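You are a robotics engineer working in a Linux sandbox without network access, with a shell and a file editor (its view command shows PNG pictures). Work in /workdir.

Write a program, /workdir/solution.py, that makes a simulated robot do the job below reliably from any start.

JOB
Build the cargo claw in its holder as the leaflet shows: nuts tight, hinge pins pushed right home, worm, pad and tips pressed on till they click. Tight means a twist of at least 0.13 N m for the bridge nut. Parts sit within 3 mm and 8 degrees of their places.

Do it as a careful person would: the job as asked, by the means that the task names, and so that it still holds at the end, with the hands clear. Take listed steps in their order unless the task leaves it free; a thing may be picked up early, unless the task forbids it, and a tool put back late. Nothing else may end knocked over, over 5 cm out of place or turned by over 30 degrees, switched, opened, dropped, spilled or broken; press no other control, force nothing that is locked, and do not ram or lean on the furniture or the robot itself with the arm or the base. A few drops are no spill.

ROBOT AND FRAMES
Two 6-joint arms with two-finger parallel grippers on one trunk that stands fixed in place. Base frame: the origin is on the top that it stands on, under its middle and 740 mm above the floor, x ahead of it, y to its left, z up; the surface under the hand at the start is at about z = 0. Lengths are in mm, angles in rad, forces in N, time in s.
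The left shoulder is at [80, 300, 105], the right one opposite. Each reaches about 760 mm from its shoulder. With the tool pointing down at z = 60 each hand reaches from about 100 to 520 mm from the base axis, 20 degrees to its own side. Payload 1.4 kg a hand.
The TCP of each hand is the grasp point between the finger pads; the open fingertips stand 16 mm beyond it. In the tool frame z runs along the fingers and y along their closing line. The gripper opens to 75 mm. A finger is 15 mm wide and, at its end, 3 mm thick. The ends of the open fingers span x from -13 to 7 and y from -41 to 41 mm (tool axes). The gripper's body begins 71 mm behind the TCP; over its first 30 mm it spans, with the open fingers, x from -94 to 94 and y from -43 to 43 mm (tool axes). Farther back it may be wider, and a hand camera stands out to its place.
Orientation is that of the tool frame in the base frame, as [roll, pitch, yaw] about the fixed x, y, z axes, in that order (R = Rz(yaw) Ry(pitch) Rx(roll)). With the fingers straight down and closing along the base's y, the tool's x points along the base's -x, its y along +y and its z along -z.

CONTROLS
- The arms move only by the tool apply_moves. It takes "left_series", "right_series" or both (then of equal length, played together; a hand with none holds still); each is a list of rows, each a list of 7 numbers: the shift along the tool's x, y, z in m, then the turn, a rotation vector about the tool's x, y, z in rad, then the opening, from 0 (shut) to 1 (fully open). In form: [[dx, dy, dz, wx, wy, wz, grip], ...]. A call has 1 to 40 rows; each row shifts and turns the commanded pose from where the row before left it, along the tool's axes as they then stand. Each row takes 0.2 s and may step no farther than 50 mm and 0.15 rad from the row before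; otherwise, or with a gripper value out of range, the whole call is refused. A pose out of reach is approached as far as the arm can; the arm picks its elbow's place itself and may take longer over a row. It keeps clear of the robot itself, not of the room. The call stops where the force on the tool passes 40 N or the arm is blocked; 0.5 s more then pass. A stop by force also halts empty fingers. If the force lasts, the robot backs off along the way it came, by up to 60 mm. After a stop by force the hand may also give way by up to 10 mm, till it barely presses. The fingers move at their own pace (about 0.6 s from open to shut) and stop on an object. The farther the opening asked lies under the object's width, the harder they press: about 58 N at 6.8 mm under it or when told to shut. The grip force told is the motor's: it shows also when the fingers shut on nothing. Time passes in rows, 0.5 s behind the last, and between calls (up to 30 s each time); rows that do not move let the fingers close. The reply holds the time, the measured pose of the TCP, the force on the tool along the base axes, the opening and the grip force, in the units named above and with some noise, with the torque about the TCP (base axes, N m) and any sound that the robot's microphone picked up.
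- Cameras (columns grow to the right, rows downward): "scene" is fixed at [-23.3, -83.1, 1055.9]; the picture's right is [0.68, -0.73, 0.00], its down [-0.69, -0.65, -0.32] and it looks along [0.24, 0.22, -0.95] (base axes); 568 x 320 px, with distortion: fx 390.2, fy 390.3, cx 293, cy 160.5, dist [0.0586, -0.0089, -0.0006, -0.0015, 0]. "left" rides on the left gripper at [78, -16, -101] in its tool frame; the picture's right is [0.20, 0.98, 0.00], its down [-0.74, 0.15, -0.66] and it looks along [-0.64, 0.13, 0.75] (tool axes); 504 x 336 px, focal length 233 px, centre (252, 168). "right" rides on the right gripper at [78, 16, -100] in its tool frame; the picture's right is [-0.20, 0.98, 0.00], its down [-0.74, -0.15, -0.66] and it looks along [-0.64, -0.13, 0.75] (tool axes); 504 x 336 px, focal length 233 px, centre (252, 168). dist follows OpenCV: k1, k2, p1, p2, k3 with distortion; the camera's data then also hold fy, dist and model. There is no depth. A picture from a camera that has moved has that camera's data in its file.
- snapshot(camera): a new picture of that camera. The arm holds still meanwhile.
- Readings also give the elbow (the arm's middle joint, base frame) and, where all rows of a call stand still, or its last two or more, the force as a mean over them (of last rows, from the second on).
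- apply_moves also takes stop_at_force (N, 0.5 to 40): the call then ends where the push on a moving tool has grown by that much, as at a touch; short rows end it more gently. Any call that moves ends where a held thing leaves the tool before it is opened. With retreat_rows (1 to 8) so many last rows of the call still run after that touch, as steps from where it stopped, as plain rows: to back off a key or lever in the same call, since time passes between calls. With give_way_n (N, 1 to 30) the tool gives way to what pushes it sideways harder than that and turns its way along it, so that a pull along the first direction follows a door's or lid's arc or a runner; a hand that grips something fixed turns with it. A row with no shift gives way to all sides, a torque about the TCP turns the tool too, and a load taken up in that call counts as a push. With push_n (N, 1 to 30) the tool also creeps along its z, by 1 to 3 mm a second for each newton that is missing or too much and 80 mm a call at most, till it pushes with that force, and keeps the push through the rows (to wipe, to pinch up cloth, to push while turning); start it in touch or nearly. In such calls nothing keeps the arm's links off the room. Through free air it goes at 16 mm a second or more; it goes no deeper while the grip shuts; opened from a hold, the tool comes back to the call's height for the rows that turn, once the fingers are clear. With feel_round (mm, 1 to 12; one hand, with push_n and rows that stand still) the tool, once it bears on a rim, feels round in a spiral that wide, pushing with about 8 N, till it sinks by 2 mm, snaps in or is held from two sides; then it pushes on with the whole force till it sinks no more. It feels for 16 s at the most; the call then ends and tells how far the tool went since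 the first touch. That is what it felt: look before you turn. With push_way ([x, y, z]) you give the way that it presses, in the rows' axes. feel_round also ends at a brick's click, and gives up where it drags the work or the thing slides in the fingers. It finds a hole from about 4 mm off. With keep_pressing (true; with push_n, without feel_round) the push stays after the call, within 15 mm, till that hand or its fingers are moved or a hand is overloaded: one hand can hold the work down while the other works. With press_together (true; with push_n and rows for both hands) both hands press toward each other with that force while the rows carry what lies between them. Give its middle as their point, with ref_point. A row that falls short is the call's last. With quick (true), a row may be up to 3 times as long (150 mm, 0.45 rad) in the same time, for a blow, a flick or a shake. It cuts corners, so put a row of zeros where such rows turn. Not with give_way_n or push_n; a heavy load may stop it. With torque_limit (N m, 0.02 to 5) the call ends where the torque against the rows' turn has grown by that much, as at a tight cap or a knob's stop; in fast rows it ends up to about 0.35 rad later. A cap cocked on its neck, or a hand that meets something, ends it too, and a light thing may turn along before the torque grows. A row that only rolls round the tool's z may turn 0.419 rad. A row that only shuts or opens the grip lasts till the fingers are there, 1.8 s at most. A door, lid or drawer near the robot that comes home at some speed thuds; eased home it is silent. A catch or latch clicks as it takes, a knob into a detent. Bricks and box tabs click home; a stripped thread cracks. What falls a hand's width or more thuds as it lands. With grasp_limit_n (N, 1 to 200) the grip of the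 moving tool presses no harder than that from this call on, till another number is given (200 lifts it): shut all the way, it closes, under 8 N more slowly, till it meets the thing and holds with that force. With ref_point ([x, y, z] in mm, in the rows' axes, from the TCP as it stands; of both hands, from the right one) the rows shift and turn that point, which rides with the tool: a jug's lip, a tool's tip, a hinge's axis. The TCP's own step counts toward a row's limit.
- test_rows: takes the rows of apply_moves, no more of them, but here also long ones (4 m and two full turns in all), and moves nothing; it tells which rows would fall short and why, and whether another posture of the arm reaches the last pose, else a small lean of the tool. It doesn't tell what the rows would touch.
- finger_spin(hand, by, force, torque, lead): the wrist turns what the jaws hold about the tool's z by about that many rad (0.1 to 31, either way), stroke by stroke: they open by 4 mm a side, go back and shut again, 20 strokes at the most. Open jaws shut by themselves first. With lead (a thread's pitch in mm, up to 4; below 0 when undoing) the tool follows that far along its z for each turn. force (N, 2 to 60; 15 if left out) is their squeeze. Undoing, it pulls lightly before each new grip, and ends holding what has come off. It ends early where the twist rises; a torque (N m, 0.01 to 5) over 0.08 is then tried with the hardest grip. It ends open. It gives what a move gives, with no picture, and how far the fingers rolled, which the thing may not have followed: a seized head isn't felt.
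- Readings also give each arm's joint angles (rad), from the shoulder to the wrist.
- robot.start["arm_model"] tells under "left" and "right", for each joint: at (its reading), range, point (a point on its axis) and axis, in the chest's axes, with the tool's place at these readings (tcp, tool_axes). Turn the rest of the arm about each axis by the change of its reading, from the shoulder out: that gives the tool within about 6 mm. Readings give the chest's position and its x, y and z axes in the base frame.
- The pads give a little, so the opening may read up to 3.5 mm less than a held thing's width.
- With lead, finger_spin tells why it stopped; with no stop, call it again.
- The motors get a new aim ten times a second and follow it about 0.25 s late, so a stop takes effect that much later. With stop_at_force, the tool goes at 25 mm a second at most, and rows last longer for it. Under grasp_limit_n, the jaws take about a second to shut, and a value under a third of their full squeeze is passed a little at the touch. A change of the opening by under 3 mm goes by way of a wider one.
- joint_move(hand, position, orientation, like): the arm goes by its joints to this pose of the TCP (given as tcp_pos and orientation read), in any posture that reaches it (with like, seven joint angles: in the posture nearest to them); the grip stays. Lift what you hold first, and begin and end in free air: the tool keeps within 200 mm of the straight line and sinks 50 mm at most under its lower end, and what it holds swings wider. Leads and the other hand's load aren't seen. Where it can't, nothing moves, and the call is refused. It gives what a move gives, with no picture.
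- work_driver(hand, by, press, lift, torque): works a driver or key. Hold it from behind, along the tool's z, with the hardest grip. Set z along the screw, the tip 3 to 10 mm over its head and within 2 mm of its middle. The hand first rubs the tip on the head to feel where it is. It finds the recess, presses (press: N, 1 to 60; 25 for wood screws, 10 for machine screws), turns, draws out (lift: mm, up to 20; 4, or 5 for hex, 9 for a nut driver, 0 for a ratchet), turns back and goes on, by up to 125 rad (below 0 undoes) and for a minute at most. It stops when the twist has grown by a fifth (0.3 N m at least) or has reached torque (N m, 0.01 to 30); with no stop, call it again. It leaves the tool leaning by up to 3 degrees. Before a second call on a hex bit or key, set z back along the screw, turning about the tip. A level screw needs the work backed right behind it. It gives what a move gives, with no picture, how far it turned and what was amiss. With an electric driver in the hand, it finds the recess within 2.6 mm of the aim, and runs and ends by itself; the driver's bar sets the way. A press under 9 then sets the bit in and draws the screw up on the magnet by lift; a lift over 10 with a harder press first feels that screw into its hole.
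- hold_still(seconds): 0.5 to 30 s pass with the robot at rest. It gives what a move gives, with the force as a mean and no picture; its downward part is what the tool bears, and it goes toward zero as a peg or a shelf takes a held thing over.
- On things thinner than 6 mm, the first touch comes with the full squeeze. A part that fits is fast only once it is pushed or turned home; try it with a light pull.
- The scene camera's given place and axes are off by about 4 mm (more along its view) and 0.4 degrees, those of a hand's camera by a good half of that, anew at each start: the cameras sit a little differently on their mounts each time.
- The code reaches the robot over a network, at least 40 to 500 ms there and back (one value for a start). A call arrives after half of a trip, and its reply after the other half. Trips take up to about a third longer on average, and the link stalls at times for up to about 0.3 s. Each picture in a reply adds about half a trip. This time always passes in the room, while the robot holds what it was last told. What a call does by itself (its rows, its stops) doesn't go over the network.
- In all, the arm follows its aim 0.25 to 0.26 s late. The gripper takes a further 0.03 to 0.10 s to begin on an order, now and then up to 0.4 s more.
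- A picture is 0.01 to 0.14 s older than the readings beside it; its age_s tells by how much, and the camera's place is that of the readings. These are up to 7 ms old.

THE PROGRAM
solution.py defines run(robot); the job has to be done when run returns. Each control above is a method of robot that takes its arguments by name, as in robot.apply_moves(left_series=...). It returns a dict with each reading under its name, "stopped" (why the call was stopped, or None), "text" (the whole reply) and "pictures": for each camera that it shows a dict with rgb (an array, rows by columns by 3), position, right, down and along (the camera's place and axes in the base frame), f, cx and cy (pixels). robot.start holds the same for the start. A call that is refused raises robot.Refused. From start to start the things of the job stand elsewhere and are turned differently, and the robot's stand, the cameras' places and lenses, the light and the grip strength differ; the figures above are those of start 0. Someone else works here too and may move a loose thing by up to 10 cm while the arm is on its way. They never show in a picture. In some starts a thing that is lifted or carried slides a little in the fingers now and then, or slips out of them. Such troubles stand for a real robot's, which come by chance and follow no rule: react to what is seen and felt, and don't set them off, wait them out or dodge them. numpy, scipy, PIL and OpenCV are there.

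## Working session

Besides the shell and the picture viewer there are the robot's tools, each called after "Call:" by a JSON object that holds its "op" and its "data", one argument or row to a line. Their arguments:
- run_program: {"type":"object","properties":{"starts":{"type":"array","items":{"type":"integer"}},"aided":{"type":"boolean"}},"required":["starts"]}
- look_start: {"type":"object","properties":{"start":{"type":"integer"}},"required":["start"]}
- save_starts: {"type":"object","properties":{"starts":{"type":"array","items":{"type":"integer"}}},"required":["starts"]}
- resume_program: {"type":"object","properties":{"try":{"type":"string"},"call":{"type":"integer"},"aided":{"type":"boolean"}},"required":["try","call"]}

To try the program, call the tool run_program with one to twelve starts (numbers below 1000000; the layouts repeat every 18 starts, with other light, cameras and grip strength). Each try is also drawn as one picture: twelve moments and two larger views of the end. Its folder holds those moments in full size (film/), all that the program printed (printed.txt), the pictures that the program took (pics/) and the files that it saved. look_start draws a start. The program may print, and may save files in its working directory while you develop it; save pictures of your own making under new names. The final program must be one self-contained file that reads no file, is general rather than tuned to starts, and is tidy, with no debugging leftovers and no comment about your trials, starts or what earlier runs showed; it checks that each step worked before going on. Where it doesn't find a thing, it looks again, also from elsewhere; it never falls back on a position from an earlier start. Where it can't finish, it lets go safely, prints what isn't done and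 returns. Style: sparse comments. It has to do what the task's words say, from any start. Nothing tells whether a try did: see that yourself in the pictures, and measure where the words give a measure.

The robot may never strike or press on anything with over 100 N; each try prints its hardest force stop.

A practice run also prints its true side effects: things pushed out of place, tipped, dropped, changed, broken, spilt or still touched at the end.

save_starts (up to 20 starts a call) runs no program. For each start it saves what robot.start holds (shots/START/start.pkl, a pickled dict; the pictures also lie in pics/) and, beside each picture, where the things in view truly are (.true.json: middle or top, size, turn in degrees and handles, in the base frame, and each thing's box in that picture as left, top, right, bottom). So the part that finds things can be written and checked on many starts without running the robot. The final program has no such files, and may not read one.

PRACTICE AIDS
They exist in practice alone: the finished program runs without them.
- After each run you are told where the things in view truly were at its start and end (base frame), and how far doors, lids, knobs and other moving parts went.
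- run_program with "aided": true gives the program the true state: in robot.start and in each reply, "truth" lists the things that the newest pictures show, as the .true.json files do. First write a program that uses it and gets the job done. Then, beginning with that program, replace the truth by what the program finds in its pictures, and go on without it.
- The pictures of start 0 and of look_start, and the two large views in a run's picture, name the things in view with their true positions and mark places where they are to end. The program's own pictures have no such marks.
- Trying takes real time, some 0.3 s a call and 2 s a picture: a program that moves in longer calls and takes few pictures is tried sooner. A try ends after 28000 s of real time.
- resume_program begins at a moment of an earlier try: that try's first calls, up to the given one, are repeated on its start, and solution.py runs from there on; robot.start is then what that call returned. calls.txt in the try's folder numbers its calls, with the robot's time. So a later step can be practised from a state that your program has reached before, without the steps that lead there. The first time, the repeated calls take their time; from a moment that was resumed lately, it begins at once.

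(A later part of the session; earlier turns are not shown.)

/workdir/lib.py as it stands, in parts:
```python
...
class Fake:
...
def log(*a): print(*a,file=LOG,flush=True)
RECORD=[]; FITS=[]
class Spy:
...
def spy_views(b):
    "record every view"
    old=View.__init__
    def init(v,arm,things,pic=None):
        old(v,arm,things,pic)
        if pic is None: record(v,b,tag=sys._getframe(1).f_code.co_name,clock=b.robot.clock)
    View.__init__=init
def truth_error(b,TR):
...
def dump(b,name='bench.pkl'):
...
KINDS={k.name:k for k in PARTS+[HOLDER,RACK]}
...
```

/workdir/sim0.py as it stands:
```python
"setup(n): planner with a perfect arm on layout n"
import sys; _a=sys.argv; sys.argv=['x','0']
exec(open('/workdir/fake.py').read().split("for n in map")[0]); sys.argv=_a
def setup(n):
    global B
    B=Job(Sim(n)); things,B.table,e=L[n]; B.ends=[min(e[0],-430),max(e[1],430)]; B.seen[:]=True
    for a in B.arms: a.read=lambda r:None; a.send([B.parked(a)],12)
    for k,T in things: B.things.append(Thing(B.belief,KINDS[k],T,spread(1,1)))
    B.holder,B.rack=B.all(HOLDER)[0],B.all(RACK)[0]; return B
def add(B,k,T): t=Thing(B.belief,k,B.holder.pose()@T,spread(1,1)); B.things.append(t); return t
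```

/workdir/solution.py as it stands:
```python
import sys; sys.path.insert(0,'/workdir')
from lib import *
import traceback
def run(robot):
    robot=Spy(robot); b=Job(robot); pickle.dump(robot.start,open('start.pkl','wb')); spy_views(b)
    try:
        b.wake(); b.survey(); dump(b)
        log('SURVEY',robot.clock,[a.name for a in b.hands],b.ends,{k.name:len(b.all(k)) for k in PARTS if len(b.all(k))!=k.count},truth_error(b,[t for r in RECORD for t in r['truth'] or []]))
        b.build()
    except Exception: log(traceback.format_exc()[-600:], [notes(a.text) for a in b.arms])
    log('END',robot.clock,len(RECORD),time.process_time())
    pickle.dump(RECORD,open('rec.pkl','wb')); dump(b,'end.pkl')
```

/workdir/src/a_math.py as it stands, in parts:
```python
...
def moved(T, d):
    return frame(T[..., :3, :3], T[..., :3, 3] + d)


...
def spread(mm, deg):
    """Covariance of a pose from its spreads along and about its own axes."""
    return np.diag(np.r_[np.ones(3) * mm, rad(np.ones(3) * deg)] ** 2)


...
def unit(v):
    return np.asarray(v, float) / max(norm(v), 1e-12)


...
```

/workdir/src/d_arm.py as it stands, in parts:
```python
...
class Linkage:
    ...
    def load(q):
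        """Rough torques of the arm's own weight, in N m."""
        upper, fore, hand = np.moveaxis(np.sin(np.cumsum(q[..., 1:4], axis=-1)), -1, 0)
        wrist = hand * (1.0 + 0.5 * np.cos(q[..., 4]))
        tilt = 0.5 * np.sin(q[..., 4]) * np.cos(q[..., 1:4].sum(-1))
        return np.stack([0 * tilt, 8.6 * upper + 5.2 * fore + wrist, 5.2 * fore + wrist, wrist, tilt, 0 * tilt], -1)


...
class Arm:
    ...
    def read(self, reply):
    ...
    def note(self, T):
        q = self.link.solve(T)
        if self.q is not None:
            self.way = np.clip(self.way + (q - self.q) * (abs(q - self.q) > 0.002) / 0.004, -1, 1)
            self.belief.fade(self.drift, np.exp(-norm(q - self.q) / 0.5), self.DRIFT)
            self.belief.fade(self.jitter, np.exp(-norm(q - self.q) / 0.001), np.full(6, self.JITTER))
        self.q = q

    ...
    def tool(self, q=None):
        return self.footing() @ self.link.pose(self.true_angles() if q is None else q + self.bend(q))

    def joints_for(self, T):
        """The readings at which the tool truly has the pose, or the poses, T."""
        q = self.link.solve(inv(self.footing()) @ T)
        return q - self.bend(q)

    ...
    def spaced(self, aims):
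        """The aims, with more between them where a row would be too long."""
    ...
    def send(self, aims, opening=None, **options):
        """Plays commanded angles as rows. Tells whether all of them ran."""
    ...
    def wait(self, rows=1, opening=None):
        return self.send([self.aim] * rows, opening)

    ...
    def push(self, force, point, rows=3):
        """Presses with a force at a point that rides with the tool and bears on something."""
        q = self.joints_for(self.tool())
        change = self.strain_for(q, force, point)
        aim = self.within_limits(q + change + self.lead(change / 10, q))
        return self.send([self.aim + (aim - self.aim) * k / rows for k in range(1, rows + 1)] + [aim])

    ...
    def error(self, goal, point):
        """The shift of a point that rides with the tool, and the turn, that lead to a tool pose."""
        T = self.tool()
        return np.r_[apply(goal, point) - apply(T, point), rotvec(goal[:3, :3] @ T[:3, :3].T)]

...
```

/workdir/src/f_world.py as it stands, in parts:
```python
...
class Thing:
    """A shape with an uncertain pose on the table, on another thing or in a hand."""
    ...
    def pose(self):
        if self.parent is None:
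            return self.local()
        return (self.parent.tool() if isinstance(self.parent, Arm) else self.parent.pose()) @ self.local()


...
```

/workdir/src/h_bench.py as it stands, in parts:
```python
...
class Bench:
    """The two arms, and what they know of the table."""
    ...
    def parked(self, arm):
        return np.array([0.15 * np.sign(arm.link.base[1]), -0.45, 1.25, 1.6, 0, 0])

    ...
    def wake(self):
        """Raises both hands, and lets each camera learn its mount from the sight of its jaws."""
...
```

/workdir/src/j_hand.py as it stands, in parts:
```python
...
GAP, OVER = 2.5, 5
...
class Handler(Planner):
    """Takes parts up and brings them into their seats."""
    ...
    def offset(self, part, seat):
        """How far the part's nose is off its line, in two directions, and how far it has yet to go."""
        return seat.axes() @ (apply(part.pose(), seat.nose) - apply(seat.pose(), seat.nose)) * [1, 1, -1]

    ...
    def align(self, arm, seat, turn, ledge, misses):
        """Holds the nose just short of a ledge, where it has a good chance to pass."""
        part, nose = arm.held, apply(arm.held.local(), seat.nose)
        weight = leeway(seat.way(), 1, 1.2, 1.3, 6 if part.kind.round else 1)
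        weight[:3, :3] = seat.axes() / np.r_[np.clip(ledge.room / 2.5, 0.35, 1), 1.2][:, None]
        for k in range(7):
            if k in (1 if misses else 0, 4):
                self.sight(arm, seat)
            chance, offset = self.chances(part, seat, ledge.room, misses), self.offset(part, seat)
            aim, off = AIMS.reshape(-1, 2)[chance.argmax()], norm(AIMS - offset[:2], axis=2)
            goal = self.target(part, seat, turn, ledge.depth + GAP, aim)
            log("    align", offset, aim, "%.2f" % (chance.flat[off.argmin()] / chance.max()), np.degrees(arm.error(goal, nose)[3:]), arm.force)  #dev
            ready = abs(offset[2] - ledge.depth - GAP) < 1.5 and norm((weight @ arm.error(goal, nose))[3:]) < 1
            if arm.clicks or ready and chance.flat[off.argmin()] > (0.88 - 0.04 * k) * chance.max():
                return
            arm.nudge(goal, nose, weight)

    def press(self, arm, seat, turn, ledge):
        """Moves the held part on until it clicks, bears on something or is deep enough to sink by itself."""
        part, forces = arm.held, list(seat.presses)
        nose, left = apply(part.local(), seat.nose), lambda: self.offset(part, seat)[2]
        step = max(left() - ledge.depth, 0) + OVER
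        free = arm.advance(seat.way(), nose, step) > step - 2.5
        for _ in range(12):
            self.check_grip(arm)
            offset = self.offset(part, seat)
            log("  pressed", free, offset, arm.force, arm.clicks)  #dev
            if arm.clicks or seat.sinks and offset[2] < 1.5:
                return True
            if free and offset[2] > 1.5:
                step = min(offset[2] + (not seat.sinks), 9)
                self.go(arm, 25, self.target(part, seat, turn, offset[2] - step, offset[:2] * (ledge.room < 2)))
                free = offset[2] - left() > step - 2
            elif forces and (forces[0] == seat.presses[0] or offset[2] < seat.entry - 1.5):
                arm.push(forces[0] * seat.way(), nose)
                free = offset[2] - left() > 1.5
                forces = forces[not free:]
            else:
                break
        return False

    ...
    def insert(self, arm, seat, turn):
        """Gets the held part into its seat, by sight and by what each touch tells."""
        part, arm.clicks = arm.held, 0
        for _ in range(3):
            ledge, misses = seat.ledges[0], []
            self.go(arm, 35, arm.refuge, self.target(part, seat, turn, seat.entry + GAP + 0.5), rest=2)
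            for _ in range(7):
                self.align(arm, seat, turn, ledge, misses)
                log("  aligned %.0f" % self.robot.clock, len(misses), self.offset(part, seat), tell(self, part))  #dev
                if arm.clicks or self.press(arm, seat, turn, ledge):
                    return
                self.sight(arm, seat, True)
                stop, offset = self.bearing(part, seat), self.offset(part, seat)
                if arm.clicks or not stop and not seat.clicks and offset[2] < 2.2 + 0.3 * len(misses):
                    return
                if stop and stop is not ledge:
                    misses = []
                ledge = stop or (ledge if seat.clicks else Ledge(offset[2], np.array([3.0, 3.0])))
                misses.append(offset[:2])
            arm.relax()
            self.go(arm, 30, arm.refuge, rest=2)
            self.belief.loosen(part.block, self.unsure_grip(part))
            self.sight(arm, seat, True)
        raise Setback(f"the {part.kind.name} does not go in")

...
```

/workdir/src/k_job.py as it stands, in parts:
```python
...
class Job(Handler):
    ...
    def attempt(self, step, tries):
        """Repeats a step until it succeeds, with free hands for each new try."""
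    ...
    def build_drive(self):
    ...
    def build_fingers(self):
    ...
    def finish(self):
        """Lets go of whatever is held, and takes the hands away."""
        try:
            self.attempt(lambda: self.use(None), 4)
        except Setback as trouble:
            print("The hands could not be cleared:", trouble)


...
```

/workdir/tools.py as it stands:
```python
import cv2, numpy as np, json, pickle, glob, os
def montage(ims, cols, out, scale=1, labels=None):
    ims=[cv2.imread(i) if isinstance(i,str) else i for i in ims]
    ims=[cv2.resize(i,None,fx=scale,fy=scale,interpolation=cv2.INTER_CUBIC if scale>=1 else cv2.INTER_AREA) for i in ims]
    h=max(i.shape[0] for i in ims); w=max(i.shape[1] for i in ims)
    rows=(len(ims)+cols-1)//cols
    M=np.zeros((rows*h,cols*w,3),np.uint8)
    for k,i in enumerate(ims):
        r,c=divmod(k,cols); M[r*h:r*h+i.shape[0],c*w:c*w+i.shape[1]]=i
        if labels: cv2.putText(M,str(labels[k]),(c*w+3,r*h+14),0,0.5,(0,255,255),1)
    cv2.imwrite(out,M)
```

```bash
cd /workdir && cat > fake.py <<'E'
"offline check of planning logic: perfect arm, no pictures"
import lib
from lib import *
import traceback,resource
RNG=np.random.default_rng(0)
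class Sim:
    class Refused(Exception): pass
    def __init__(s,n): s.start=Fake(n).start; s.clock=0; s.truth=None; s.calls=0
    def test_rows(s,**k): return dict(text='every row is in reach')
CUR=dict(seat=None,stop=0,nut=0)
def fake_send(a,aims,opening=None,**o):
    a.opening=a.opening if opening is None else opening
    aims=a.spaced(aims); a.robot.clock+=0.2*len(aims)+0.8; a.clock=a.robot.clock; a.aim=aims[-1]; a.note(a.link.pose(a.aim)); a.force=np.zeros(3); a.moment=np.zeros(3)
    seat=CUR['seat']
    if a.held and seat:
        off=B.offset(a.held,seat)
        if norm(off[:2])<12:
            if off[2]>CUR['stop']+1.5 and CUR.get('hit'): CUR.update(stop=0,hit=False)
            if off[2]<CUR['stop']:
                a.note(a.link.pose(a.joints_for(moved(a.tool(),seat.way()*(off[2]-CUR['stop']))))); a.force=-5*seat.way(); CUR['hit']=True
                if CUR['stop']==0 and seat.clicks: a.clicks+=1
    if a.opening==0:
        a.width=B.mv.width-1
        if not a.held:
            CUR['nut']+=len(aims)
            if CUR['nut']>250: a.moment[2]=0.3
    else: a.width=a.opening
    a.squeeze=58*(a.opening==0)
    return True
class F: good=True; score=.8; surprise=0; alike=True; change=np.zeros(6)
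class FV:
    def __init__(s,arm,things): s.arm=arm; arm.robot.clock+=0.5
    def measure(s,t,*a,**k): FITS.append((t,F)); return F
    def sees(s,*a): return True
    def fit(s,*a): return F
    def take(s,*a): pass
Arm.send=fake_send; Arm.shut=lambda a,n=0:a.wait(2,0); Arm.sync=lambda a:None; Arm.lead=lambda a,c,q:0*c
lib.View=FV; lib.show=lambda *a:None; Bench.look=lambda b,arm:FV(arm,[])
KEEP=('MOVE','SETBACK','  costs','  relay','TIGHTEN')+tuple(sys.argv[2:])
lib.log=lambda *a:print(*a) if str(a[0]).startswith(KEEP) else None
oa=Handler.approach
def approach(b,m,o): b.mv=m; CUR.update(seat=None,nut=0); oa(b,m,o)
Handler.approach=approach
oc=Handler.carry
def carry(b,arm,seat): CUR['seat']=None; s=oc(b,arm,seat); CUR.update(seat=seat,stop=seat.entry*(RNG.random()<0.3),hit=False); return s
Handler.carry=carry
L=pickle.load(open('/workdir/layouts.pkl','rb'))
def setup(n):
    global B
    B=Job(Sim(n)); things,B.table,e=L[n]; B.ends=[min(e[0],-430),max(e[1],430)]; B.seen[:]=True
    for a in B.arms: a.read=lambda r:None; a.send([B.parked(a)],12)
    for k,T in things: B.things.append(Thing(B.belief,KINDS[k],T,spread(1,1)))
    B.holder,B.rack=B.all(HOLDER)[0],B.all(RACK)[0]
    B.belief.P*=0.003
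    return B
if __name__=='__main__':
  for n in map(int,sys.argv[1].split(',')):
    print('=====',n); t0=time.time(); setup(n)
    try: B.build_drive(); B.build_fingers(); B.finish()
    except Exception: print(traceback.format_exc()[-900:])
    print('clock',B.robot.clock,'cpu',time.time()-t0,'rss',resource.getrusage(0).ru_maxrss/1000)
E
export OMP_NUM_THREADS=1 OPENBLAS_NUM_THREADS=1; (timeout 500 python fake.py 0 > f0.txt 2>&1 &  timeout 500 python fake.py 13 > f13.txt 2>&1; wait); cut -c1-170 f0.txt; tail -22 f13.txt | cut -c1-170
```

```text
===== 0
MOVE 4 servo left 6.5 [155.  46.  22.] -> [324. 127.  27.] lean 25 [ 0.  10.1 38.8] [ 0.    0.   21.92]
MOVE 34 worm left 2.5 [ 203. -109.   16.] -> [324. 127.  52.] lean 20 [ 0.  0. 13.] [ 0.    0.   35.49]
MOVE 94 bush left 4.0 [267.  27.   5.] -> [320. 128.  72.] lean 0 [0.  0.  9.5] [ 0.    0.   15.55]
MOVE 155 bridge left 4.3 [ 121. -179.    9.] -> [324. 127.  77.] lean 25 [0.  0.  9.8] [ 0.    0.   24.92]
  costs [[2.5, 2.5], [2.6, 2.5]]
MOVE 265 nut left 2.5 [ 321. -157.    7.] -> [350. 127.  93.] lean 25 [ 0.  0. 12.] [ 0.    0.   18.77]
SETBACK 265 there is no free way
  costs [[2.5, 2.5], [2.6, 2.6]]
MOVE 265 nut left 2.6 [ 321. -157.    7.] -> [350. 127.  93.] lean 25 [ 0.  0. 12.] [ 0.    0.   18.77]
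SETBACK 265 there is no free way
  costs [[2.5, 2.5], [2.6, 2.6]]
MOVE 265 nut left 2.6 [ 321. -157.    7.] -> [350. 127.  93.] lean 25 [ 0.  0. 12.] [ 0.    0.   18.77]
SETBACK 265 there is no free way
  costs [[2.5, 2.5], [2.6, 2.6]]
MOVE 265 nut left 2.6 [ 321. -157.    7.] -> [350. 127.  93.] lean 25 [ 0.  0. 12.] [ 0.    0.   18.77]
SETBACK 265 there is no free way
  costs [[2.5, 2.5], [2.6, 2.6]]
MOVE 265 nut left 2.6 [ 321. -157.    7.] -> [350. 127.  93.] lean 25 [ 0.  0. 12.] [ 0.    0.   18.77]
SETBACK 265 there is no free way
  costs [[2.5, 2.5], [2.7, 2.7]]
MOVE 265 nut left 2.7 [ 321. -157.    7.] -> [350. 127.  93.] lean 25 [ 0.  0. 12.] [ 0.    0.   18.77]
SETBACK 265 there is no free way
Traceback (most recent call last):
  File "/workdir/fake.py", line 59, in <module>
    try: B.build_drive(); B.build_fingers(); B.finish()
         ~~~~~~~~~~~~~^^
  File "/workdir/src/k_job.py", line 149, in build_drive
    for nut in self.fill([Seat(NUT, holder, shift(x, 0, 93), [(5.65, 1.3, 1.3)], play=snug) for x in (-STUD, STUD)]):
               ~~~~~~~~~^^^^^^^^^^^^^^^^^^^^^^^^^^^^^^^^^^^^^^^^^^^^^^^^^^^^^^^^^^^^^^^^^^^^^^^^^^^^^^^^^^^^^^^^^^^^
  File "/workdir/src/k_job.py", line 82, in fill
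    self.attempt(lambda: self.fill_one(seats), 6)
    ~~~~~~~~~~~~^^^^^^^^^^^^^^^^^^^^^^^^^^^^^^^^^
  File "/workdir/src/k_job.py", line 63, in attempt
    raise Setback(trouble)
lib.Setback: there is no free way

clock 264.5999999999998 cpu 24.150027990341187 rss 175.02
SETBACK 989 the hand did not get through
  costs [[2.5, 2.5], [2.4, 2.5]]
MOVE 1007 nut right 2.5 [ 385. -115.    7.] -> [351.  29.  92.] lean 20 [ 0.  0. 12.] [ 0.    0.   18.54]
SETBACK 1228 the hand did not get through
  costs [[2.5, 2.5], [2.4, 2.5]]
MOVE 1253 nut right 2.5 [ 385. -115.    7.] -> [351.  29.  92.] lean 20 [ 0.  0. 12.] [ 0.    0.   18.54]
SETBACK 1444 the hand did not get through
Traceback (most recent call last):
  File "/workdir/fake.py", line 59, in <module>
    try: B.build_drive(); B.build_fingers(); B.finish()
         ~~~~~~~~~~~~~^^
  File "/workdir/src/k_job.py", line 149, in build_drive
    for nut in self.fill([Seat(NUT, holder, shift(x, 0, 93), [(5.65, 1.3, 1.3)], play=snug) for x in (-STUD, STUD)]):
               ~~~~~~~~~^^^^^^^^^^^^^^^^^^^^^^^^^^^^^^^^^^^^^^^^^^^^^^^^^^^^^^^^^^^^^^^^^^^^^^^^^^^^^^^^^^^^^^^^^^^^
  File "/workdir/src/k_job.py", line 82, in fill
    self.attempt(lambda: self.fill_one(seats), 6)
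    ~~~~~~~~~~~~^^^^^^^^^^^^^^^^^^^^^^^^^^^^^^^^^
  File "/workdir/src/k_job.py", line 63, in attempt
    raise Setback(trouble)
lib.Setback: the hand did not get through

clock 1443.8999999999946 cpu 28.242544174194336 rss 171.612
```

```bash
cd /workdir && export OMP_NUM_THREADS=1 OPENBLAS_NUM_THREADS=1; timeout 500 python fake.py 0 "  " 2>&1 | cut -c1-190 | head -90
```

```text
===== 0
MOVE 4 servo left 6.5 [155.  46.  22.] -> [324. 127.  27.] lean 25 [ 0.  10.1 38.8] [ 0.    0.   21.92]
  travel left [10.0]
  closing [ 0.37 -0.02  0.91  0.01 -0.01 -0.  ] []
  closed 39.6 58 [0. 0. 0.]
  carry 2.0 [-0.63 -0.08  1.63  1.2  -0.25 -0.58] 58 10.0 [ 0.    0.   20.94]
  travel left [5.0, 10.0, 10.0]
    align [-0.06  0.04 10.98] [0. 0.] 1.00 [-0.01 -0.01  0.  ] [0. 0. 0.]
  aligned 26 0 [-0.06  0.04 10.98] []
      advance [  0.   28.3   0.    0.   -7.9 -39.1] [ -0.   28.3   0.    0.   -7.9 -39.1]
  pressed True [-0.38  0.26  2.97] [0. 0. 0.] 0
  pressed True [0.13 0.63 0.04] [ 0. -0.  5.] 0
  check 0.80 0.80 0.0
  released 34 servo True [0. 0. 0. 0. 0. 0.] []
MOVE 34 worm left 2.5 [ 203. -109.   16.] -> [324. 127.  52.] lean 20 [ 0.  0. 13.] [ 0.    0.   35.49]
  travel left [10.0, 10.0]
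  closing [ 0.68 -0.02  1.1   0.    0.04 -0.  ] []
  closed 22.4 58 [0. 0. 0.]
  carry 1.2 [-0.63  0.01  1.61  1.2  -0.2  -0.59] 36.5 10.0 [ 0.    0.   34.22]
  travel left [5.0, 10.0]
    align [-0.63  0.45  9.96] [0. 0.] 0.84 [-0.04 -0.06  0.  ] [0. 0. 0.]
      nudge [  0.    3.5   0.    0.   -6.6 -31.2] [  0.    3.5  -0.   -0.   -6.6 -31.2]
    align [-0.06  0.05  9.01] [0. 0.] 1.00 [ 0.15 -0.01 -1.79] [0. 0. 0.]
  aligned 56 0 [-0.06  0.05  9.01] []
      advance [  0.   26.1   0.    0.   -6.  -29.5] [ -0.   22.5 -16.5  20.3  -6.  -29.5]
  pressed False [-0.1   0.06  6.04] [ 0. -0.  5.] 0
  pressed True [-13.94   9.02  -8.72] [0. 0. 0.] 0
  pressed True [-25.14  15.34 -21.62] [0. 0. 0.] 0
  pressed True [-33.7   19.92 -33.08] [0. 0. 0.] 0
  pressed True [-40.86  23.67 -43.59] [0. 0. 0.] 0
  pressed True [-45.82  26.01 -53.63] [0. 0. 0.] 0
  pressed True [-49.6   27.65 -63.32] [0. 0. 0.] 0
  pressed True [-52.5   28.8  -72.77] [0. 0. 0.] 0
  pressed True [-54.75  29.61 -82.03] [0. 0. 0.] 0
  pressed True [-56.53  30.18 -91.12] [0. 0. 0.] 0
  pressed True [ -57.95   30.6  -100.05] [0. 0. 0.] 0
  pressed True [ -59.13   30.92 -108.82] [0. 0. 0.] 0
  bearing [ -60.14   31.19 -117.44] [1.63 1.46 1.2 ] [10201.1 11336.3] []
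  learnt [-77.96   7.16 -15.11]
    align [-77.96   7.16 -15.11] [0. 0.] 0.00 [ -7.93 -21.45  -2.75] [0. 0. 0.]
      nudge [  94.9 -152.4  -52.1 -201.   -98.4  123.4] [  94.9 -152.4  -52.1 -201.   -98.4  123.4]
    align [-10.94  11.68   7.47] [0. 0.] 0.00 [-2.98 -3.13 -3.13] [0. 0. 0.]
      nudge [  0.   -5.9   0.  -74.2  31.5   0. ] [  0.   -5.9  -0.  -74.2  31.5   0. ]
    align [-1.26  1.21  7.53] [0. 0.] 0.44 [ 0.44 -0.36 -2.46] [0. 0. 0.]
      nudge [  0.   -5.7   0.    0.  -12.  -23.5] [  0.   -5.7   0.    0.  -12.  -23.5]
    align [-0.75  0.41  8.42] [0. 0.] 0.81 [ 0.71  0.02 -3.52] [0. 0. 0.]
  aligned 86 1 [-0.75  0.41  8.42] []
      advance [  0.   23.9   0.    0.  -13.7 -22.9] [  0.   23.9  -0.    0.  -13.7 -22.9]
  pressed True [-1.33  0.67  1.3 ] [0. 0. 0.] 0
  pressed True [-9.16  7.79 -1.74] [-0.18  0.11  5.  ] 1
  check 0.80 0.80 0.0
  released 94 worm True [0. 0. 0. 0. 0. 0.] []
MOVE 94 bush left 4.0 [267.  27.   5.] -> [320. 128.  72.] lean 0 [0.  0.  9.5] [ 0.    0.   15.55]
  travel left [0.0, 20.0, 5.0]
  closing [-0.06  0.05  1.   -0.01 -0.01  0.  ] []
  closed 15 58 [0. 0. 0.]
  carry 2.3 [-0.45  0.06  1.49  1.52  0.01 -1.54] 40.9 10.0 [ 0.    0.   15.29]
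  travel left [5.0, 10.0]
    align [-0.75  0.42 13.9 ] [0. 0.] 0.81 [-0.08 -0.17 -0.  ] [0. 0. 0.]
      nudge [  0.    0.    0.    0.    0.  -18.9] [  0.    0.    0.   -0.    0.  -18.9]
    align [-0.08  0.05 13.89] [0. 0.] 1.00 [-0.06 -0.21 -1.09] [0. 0. 0.]
  aligned 127 0 [-0.08  0.05 13.89] []
      advance [  0.   28.6   0.    0.    0.  -19. ] [  0.1  25.5 -16.7  20.   -0.  -18.9]
  pressed False [ 0.03  0.05 10.4 ] [-0.18  0.11  5.  ] 0
  pressed False [-3.71  6.82 10.17] [-0.18  0.11  5.  ] 0
  bearing [-3.71  6.82 10.17] [1.24 1.34 1.32] [ 12.3 127.9] []
  learnt [-3.06  5.34 10.9 ]
    align [-3.06  5.34 10.9 ] [0. 0.] 0.00 [-2.54 -3.04 -2.19] [-0.18  0.11  5.  ]
      nudge [  0.   -8.6   0.  -34.3  16.8  89.7] [ -0.   -8.6  -0.  -34.3  16.8  89.7]
    align [-0.28  1.33 13.4 ] [0. 0.] 0.63 [-1.05 -1.35  2.61] [0. 0. 0.]
      nudge [  0.    0.    0.    0.    5.2 -19.9] [ -0.   -0.   -0.    0.    5.2 -19.9]
    align [-0.29  0.22 13.6 ] [0. 0.] 0.97 [-0.77 -1.5   1.82] [0. 0. 0.]
      nudge [ 0.   0.   0.   0.   0.  -8.3] [ 0.   0.  -0.   0.   0.  -8.3]
    align [-0.04  0.08 13.58] [0. 0.] 1.00 [-0.77 -1.52  1.34] [0. 0. 0.]
      nudge [ 0.   0.   0.   0.   0.  -1.9] [ 0.  -0.   0.   0.   0.  -1.9]
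    align [-0.03  0.08 13.57] [0. 0.] 1.00 [-0.78 -1.53  1.23] [0. 0. 0.]
      nudge [ 0.   0.   0.   0.   0.  -1.7] [ 0.   0.  -0.   0.   0.  -1.7]
    align [-0.03  0.08 13.57] [0. 0.] 1.00 [-0.79 -1.55  1.13] [0. 0. 0.]
      nudge [ 0.   0.   0.   0.   0.  -1.7] [ 0.   0.  -0.  -0.   0.  -1.7]
    align [-0.03  0.09 13.57] [0. 0.] 1.00 [-0.8  -1.57  1.03] [0. 0. 0.]
      nudge [ 0.   0.   0.   0.   0.  -1.7] [ 0.   0.  -0.  -0.   0.  -1.7]
  aligned 144 1 [-0.02  0.09 13.56] []
      advance [  0.   27.3   0.    0.    0.  -18.4] [  0.   27.3   0.    0.    0.  -18.4]
  pressed True [-0.2   0.22  6.43] [0. 0. 0.] 0
  pressed True [ 0.18  0.08 -0.15] [-0.18  0.11  5.  ] 0
  pressed False [-4.73  7.45 -0.82] [-0.18  0.11  5.  ] 0
  bearing [-4.73  7.45 -0.82] [1.21 1.17 0.84] [150.   42.3] []
  learnt [-1.32  2.09  0.66]
  check 0.80 0.80 0.0
  released 155 bush True [0. 0. 0. 0. 0. 0.] []
```

```bash
cd /workdir && cat > sub.py <<'E'
def sub(f,a,b,n=1):
    s=open(f).read(); assert s.count(a)==n,(f,a,s.count(a)); open(f,'w').write(s.replace(a,b))
E
python - <<'E'
from sub import sub
sub('src/j_hand.py',"""            ready = abs(offset[2] - ledge.depth - GAP) < 1.5 and norm((weight @ arm.error(goal, nose))[3:]) < 1
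            if arm.clicks or ready""","""            ready = abs(offset[2] - ledge.depth - GAP) < 1.5 + 0.15 * k and norm((weight @ arm.error(goal, nose))[3:]) < 1.1 + 0.2 * k
            if ready""")
sub('src/j_hand.py',"""            if arm.clicks or seat.sinks and offset[2] < 1.5:
                return True
""","""            if seat.clicks and arm.clicks or seat.sinks and offset[2] < 1.5:
                return True
            if offset[2] < -5:
                break
""")
sub('src/j_hand.py',"if arm.clicks or self.press(arm, seat, turn, ledge):","if self.press(arm, seat, turn, ledge):")
sub('src/j_hand.py',"if arm.clicks or not stop and not seat.clicks and offset[2] < 2.2 + 0.3 * len(misses):","if arm.clicks if seat.clicks else not stop and offset[2] < 2.2 + 0.3 * len(misses):")
sub('fake.py',"Arm.send=fake_send;","""def push(a,f,p,rows=3): a.send([a.joints_for(moved(a.tool(),unit(f)*1.2))]*4)
Arm.push=push; Arm.strain_for=lambda a,*k:np.zeros(6)
Arm.send=fake_send;""")
E
export OMP_NUM_THREADS=1 OPENBLAS_NUM_THREADS=1; (timeout 500 python fake.py 0 > f0.txt 2>&1 &  timeout 500 python fake.py 13 > f13.txt 2>&1; wait); cut -c1-170 f0.txt; tail -12 f13.txt | cut -c1-170
```

```text
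===== 0
MOVE 4 servo left 6.5 [155.  46.  22.] -> [324. 127.  27.] lean 25 [ 0.  10.1 38.8] [ 0.    0.   21.92]
MOVE 34 worm left 2.5 [ 203. -109.   16.] -> [324. 127.  52.] lean 20 [ 0.  0. 13.] [ 0.    0.   35.49]
MOVE 71 bush left 4.1 [267.  27.   5.] -> [324. 127.  73.] lean 0 [0.  0.  9.5] [ 0.    0.   15.55]
MOVE 114 bridge left 3.9 [ 121. -179.    9.] -> [324. 127.  77.] lean 25 [0.  0.  9.8] [ 0.    0.   24.92]
  costs [[2.5, 2.5], [2.5, 2.5]]
MOVE 157 nut left 2.5 [ 321. -157.    7.] -> [351. 127.  93.] lean 25 [ 0.  0. 12.] [ 0.    0.   18.77]
MOVE 187 nut left 2.5 [263. -80.   7.] -> [297. 127.  93.] lean 20 [ 0.  0. 12.] [ 0.    0.   18.54]
TIGHTEN 217 left lean 5 224
TIGHTEN 380 left lean 5 216
MOVE 548 pad right 4.4 [ 244. -322.    8.] -> [324. 127.  88.] lean 25 [ 0.  0. 10.] [ 0.    0.   22.72]
  costs [[3.6, 40.0, 40.0, 2.9], [3.6, 40.0, 40.0, 2.9], [3.6, 40.0, 40.0, 2.8], [3.4, 40.0, 40.0, 2.8]]
  relay [7.5 7.6 inf 9.5 inf inf inf inf]
MOVE 585 finger left 7.5 [389. 432.  60.] -> [125.   5.   0.] lean 0 [15.  0. 71.] [ 0.    0.   45.09]
MOVE 616 finger left 3.1 [123.   5.  50.] -> [292. 160.  52.] lean 10 [11.  0. 42.] [ 0.    0.   74.85]
  costs [[3.3, 40.0, 2.6], [3.3, 40.0, 2.5], [3.1, 40.0, 2.5]]
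  relay [7.3 inf inf 6.3 5.1 5.  5.1 6.5]
MOVE 657 finger left 5.0 [375. 376.  60.] -> [125.   5.   0.] lean 20 [11.  0. 42.] [ 0.    0.   75.53]
MOVE 693 finger right 2.7 [125.   6.  50.] -> [292.  95.  52.] lean 25 [17.  0. 51.] [ 0.    0.   66.72]
  costs [[3.6, 2.8], [3.4, 2.8]]
MOVE 731 finger left 3.4 [348. 263.  60.] -> [357. 159.  52.] lean 20 [21.  0. 60.] [ 0.    0.   57.76]
MOVE 770 finger left 2.4 [362. 319.  60.] -> [357.  94.  52.] lean 20 [17.  0. 51.] [ 0.    0.   66.58]
  costs [[40.0, 40.0, 40.0, 40.0], [40.0, 40.0, 40.0, 40.0], [40.0, 40.0, 40.0, 40.0], [40.0, 40.0, 5.4, 6.6]]
  relay [inf inf inf inf inf inf]
  relay [7.7 7.4 7.5 7.6 inf inf inf inf]
MOVE 806 pin left 7.4 [226. 319.   6.] -> [185. -75.   6.] lean 20 [-14.    0.    3.8] [ 0.    0.   18.04]
MOVE 839 pin left 3.7 [184. -75.   6.] -> [366. 150.  64.] lean 0 [-21.    0.    3.8] [ 0.   0.  17.2]
  costs [[40.0, 40.0, 40.0], [40.0, 40.0, 40.0], [40.0, 5.4, 6.6]]
  relay [ inf  inf 20.2  inf]
  relay [ 9.5  8.5 10.4  9.1]
MOVE 884 pin left 8.5 [150. 360.   6.] -> [185. -75.   6.] lean 30 [-14.    0.    3.8] [ 0.    0.   18.15]
MOVE 919 pin left 2.1 [184. -75.   6.] -> [301. 169.  64.] lean 5 [-18.    0.    3.8] [ 0.    0.   17.65]
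  costs [[40.0, 40.0], [5.4, 6.6]]
  relay [inf inf 7.8 8.3 8.5 8.4 8.7 inf]
MOVE 966 pin left 7.8 [136. 206.   6.] -> [125.   5.   6.] lean 5 [-14.    0.    3.8] [ 0.    0.   17.65]
MOVE 1000 pin left 3.4 [126.   5.   6.] -> [348.  85.  64.] lean 0 [-18.    0.    3.8] [ 0.   0.  17.2]
MOVE 1051 pin left 5.4 [217. 472.   6.] -> [283. 104.  64.] lean 35 [-18.    0.    3.8] [ 0.    0.   19.21]
  costs [[3.8, 4.3, 3.9, 3.8], [4.2, 4.5, 4.3, 4.2], [4.1, 4.5, 4.0, 4.0], [4.1, 4.6, 4.0, 4.1]]
MOVE 1096 tip left 4.5 [321. -61.  10.] -> [288. 163. 143.] lean 20 [ 0.  0. 11.] [ 0.    0.   25.49]
  costs [[3.8, 3.9, 3.8], [4.1, 4.0, 4.0], [4.1, 4.0, 4.1]]
MOVE 1133 tip left 4.1 [ 324. -223.   10.] -> [360.  91. 143.] lean 35 [-0.  0. 11.] [ 0.    0.   26.01]
  costs [[3.8, 3.9], [4.1, 4.0]]
MOVE 1170 tip left 4.0 [ 406. -163.   10.] -> [288.  91. 143.] lean 30 [ 0.  0. 11.] [ 0.   0.  25.9]
MOVE 1200 tip left 3.8 [282. -29.  10.] -> [360. 163. 143.] lean 25 [ 0.  0. 11.] [ 0.    0.   25.72]
clock 1237.4999999999995 cpu 79.11461424827576 rss 176.152
MOVE 975 pin right 3.9 [124. -95.   6.] -> [349. -10.  64.] lean 30 [-21.    0.    3.8] [ 0.   0.  19.1]
  costs [[2.9, 6.3], [6.0, 3.5]]
MOVE 1020 pin left 3.5 [342. 165.   6.] -> [284.   9.  64.] lean 35 [-18.    0.    3.8] [ 0.    0.   19.21]
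MOVE 1070 pin left 2.6 [146. 132.   6.] -> [302.  74.  64.] lean 5 [-14.    0.    3.8] [ 0.    0.   17.65]
  costs [[4.5, 4.5, 3.5, 4.4], [4.3, 4.3, 3.3, 4.2], [4.0, 4.0, 3.3, 4.1], [4.2, 4.2, 3.2, 4.1]]
MOVE 1117 tip right 4.2 [ 519. -238.   10.] -> [362.  -4. 143.] lean 30 [ 0.  0. 11.] [ 0.   0.  25.9]
  costs [[4.2, 4.2, 3.2], [4.0, 3.9, 3.0], [3.9, 3.9, 2.9]]
MOVE 1152 tip right 3.9 [ 318. -109.   10.] -> [290.  68. 143.] lean 30 [ 0.  0. 11.] [ 0.   0.  25.9]
  costs [[4.2, 3.2], [3.9, 2.9]]
MOVE 1187 tip right 3.9 [ 437. -175.   10.] -> [362.  68. 143.] lean 30 [ 0.  0. 11.] [ 0.   0.  25.9]
MOVE 1217 tip right 3.2 [489. -84.  10.] -> [289.  -4. 143.] lean 35 [ 0.  0. 11.] [ 0.    0.   26.01]
clock 1253.6999999999987 cpu 73.62311697006226 rss 172.084
```

```bash
cd /workdir && cat > drive.py <<'E'
import sys; sys.path.insert(0,'/workdir')
from lib import *
import traceback,resource
CAP=640
SCEN={0:'A',4:'A',9:'A',14:'A', 2:'B',5:'B',7:'B',10:'B', 3:'C',8:'C',11:'C',13:'C'}
class Cap(Exception): pass
def run(robot):
    n=int(re.findall(r'start(\d+)',os.getcwd())[0]); sc=SCEN.get(n,'F')
    robot=Spy(robot); b=Job(robot); pickle.dump(robot.start,open('start.pkl','wb')); spy_views(b)
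    fill,travel=Job.fill,Job.travel
    def trav(b,*a):
        if robot.clock>CAP: raise Cap()
        travel(b,*a)
    def fil(b,seats):
        k=seats[0].kind
        if sc=='A' and k in (NUT,PAD) or sc=='B' and k in (SERVO,WORM,BUSH): return [] if k is NUT else [b.holder]
        if sc in 'ABC' and k in (FINGER,PIN):
            c=n%4; seats=[seats[c]] if sc!='C' else [seats[c],seats[(c+1)%4]]
        try: return fill(b,seats)
        except Setback as e:
            log('FAILED',k.name,e); raise
    Job.fill,Job.travel=fil,trav
    try:
        b.wake(); b.attempt(b.survey,2); dump(b)
        log('SURVEY',sc,robot.clock,[a.name for a in b.hands],b.ends,{k.name:len(b.all(k)) for k in PARTS if len(b.all(k))!=k.count},truth_error(b,[t for r in RECORD for t in r['truth'] or []]))
        if sc!='C':
            try: b.build_drive()
            except Setback: pass
        b.build_fingers()
        b.finish()
    except Cap: pass
    except Exception: log('CRASH',traceback.format_exc()[-900:])
    log('END',robot.clock,len(RECORD),'cpu %.0f'%time.process_time(),'rss',resource.getrusage(0).ru_maxrss//1000)
    pickle.dump(RECORD,open('rec.pkl','wb')); dump(b,'end.pkl')
E
cp drive.py solution.py; grep -n "def \|^class " sim0.py | head
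```

```text
4:def setup(n):
10:def add(B,k,T): t=Thing(B.belief,k,B.holder.pose()@T,spread(1,1)); B.things.append(t); return t
```

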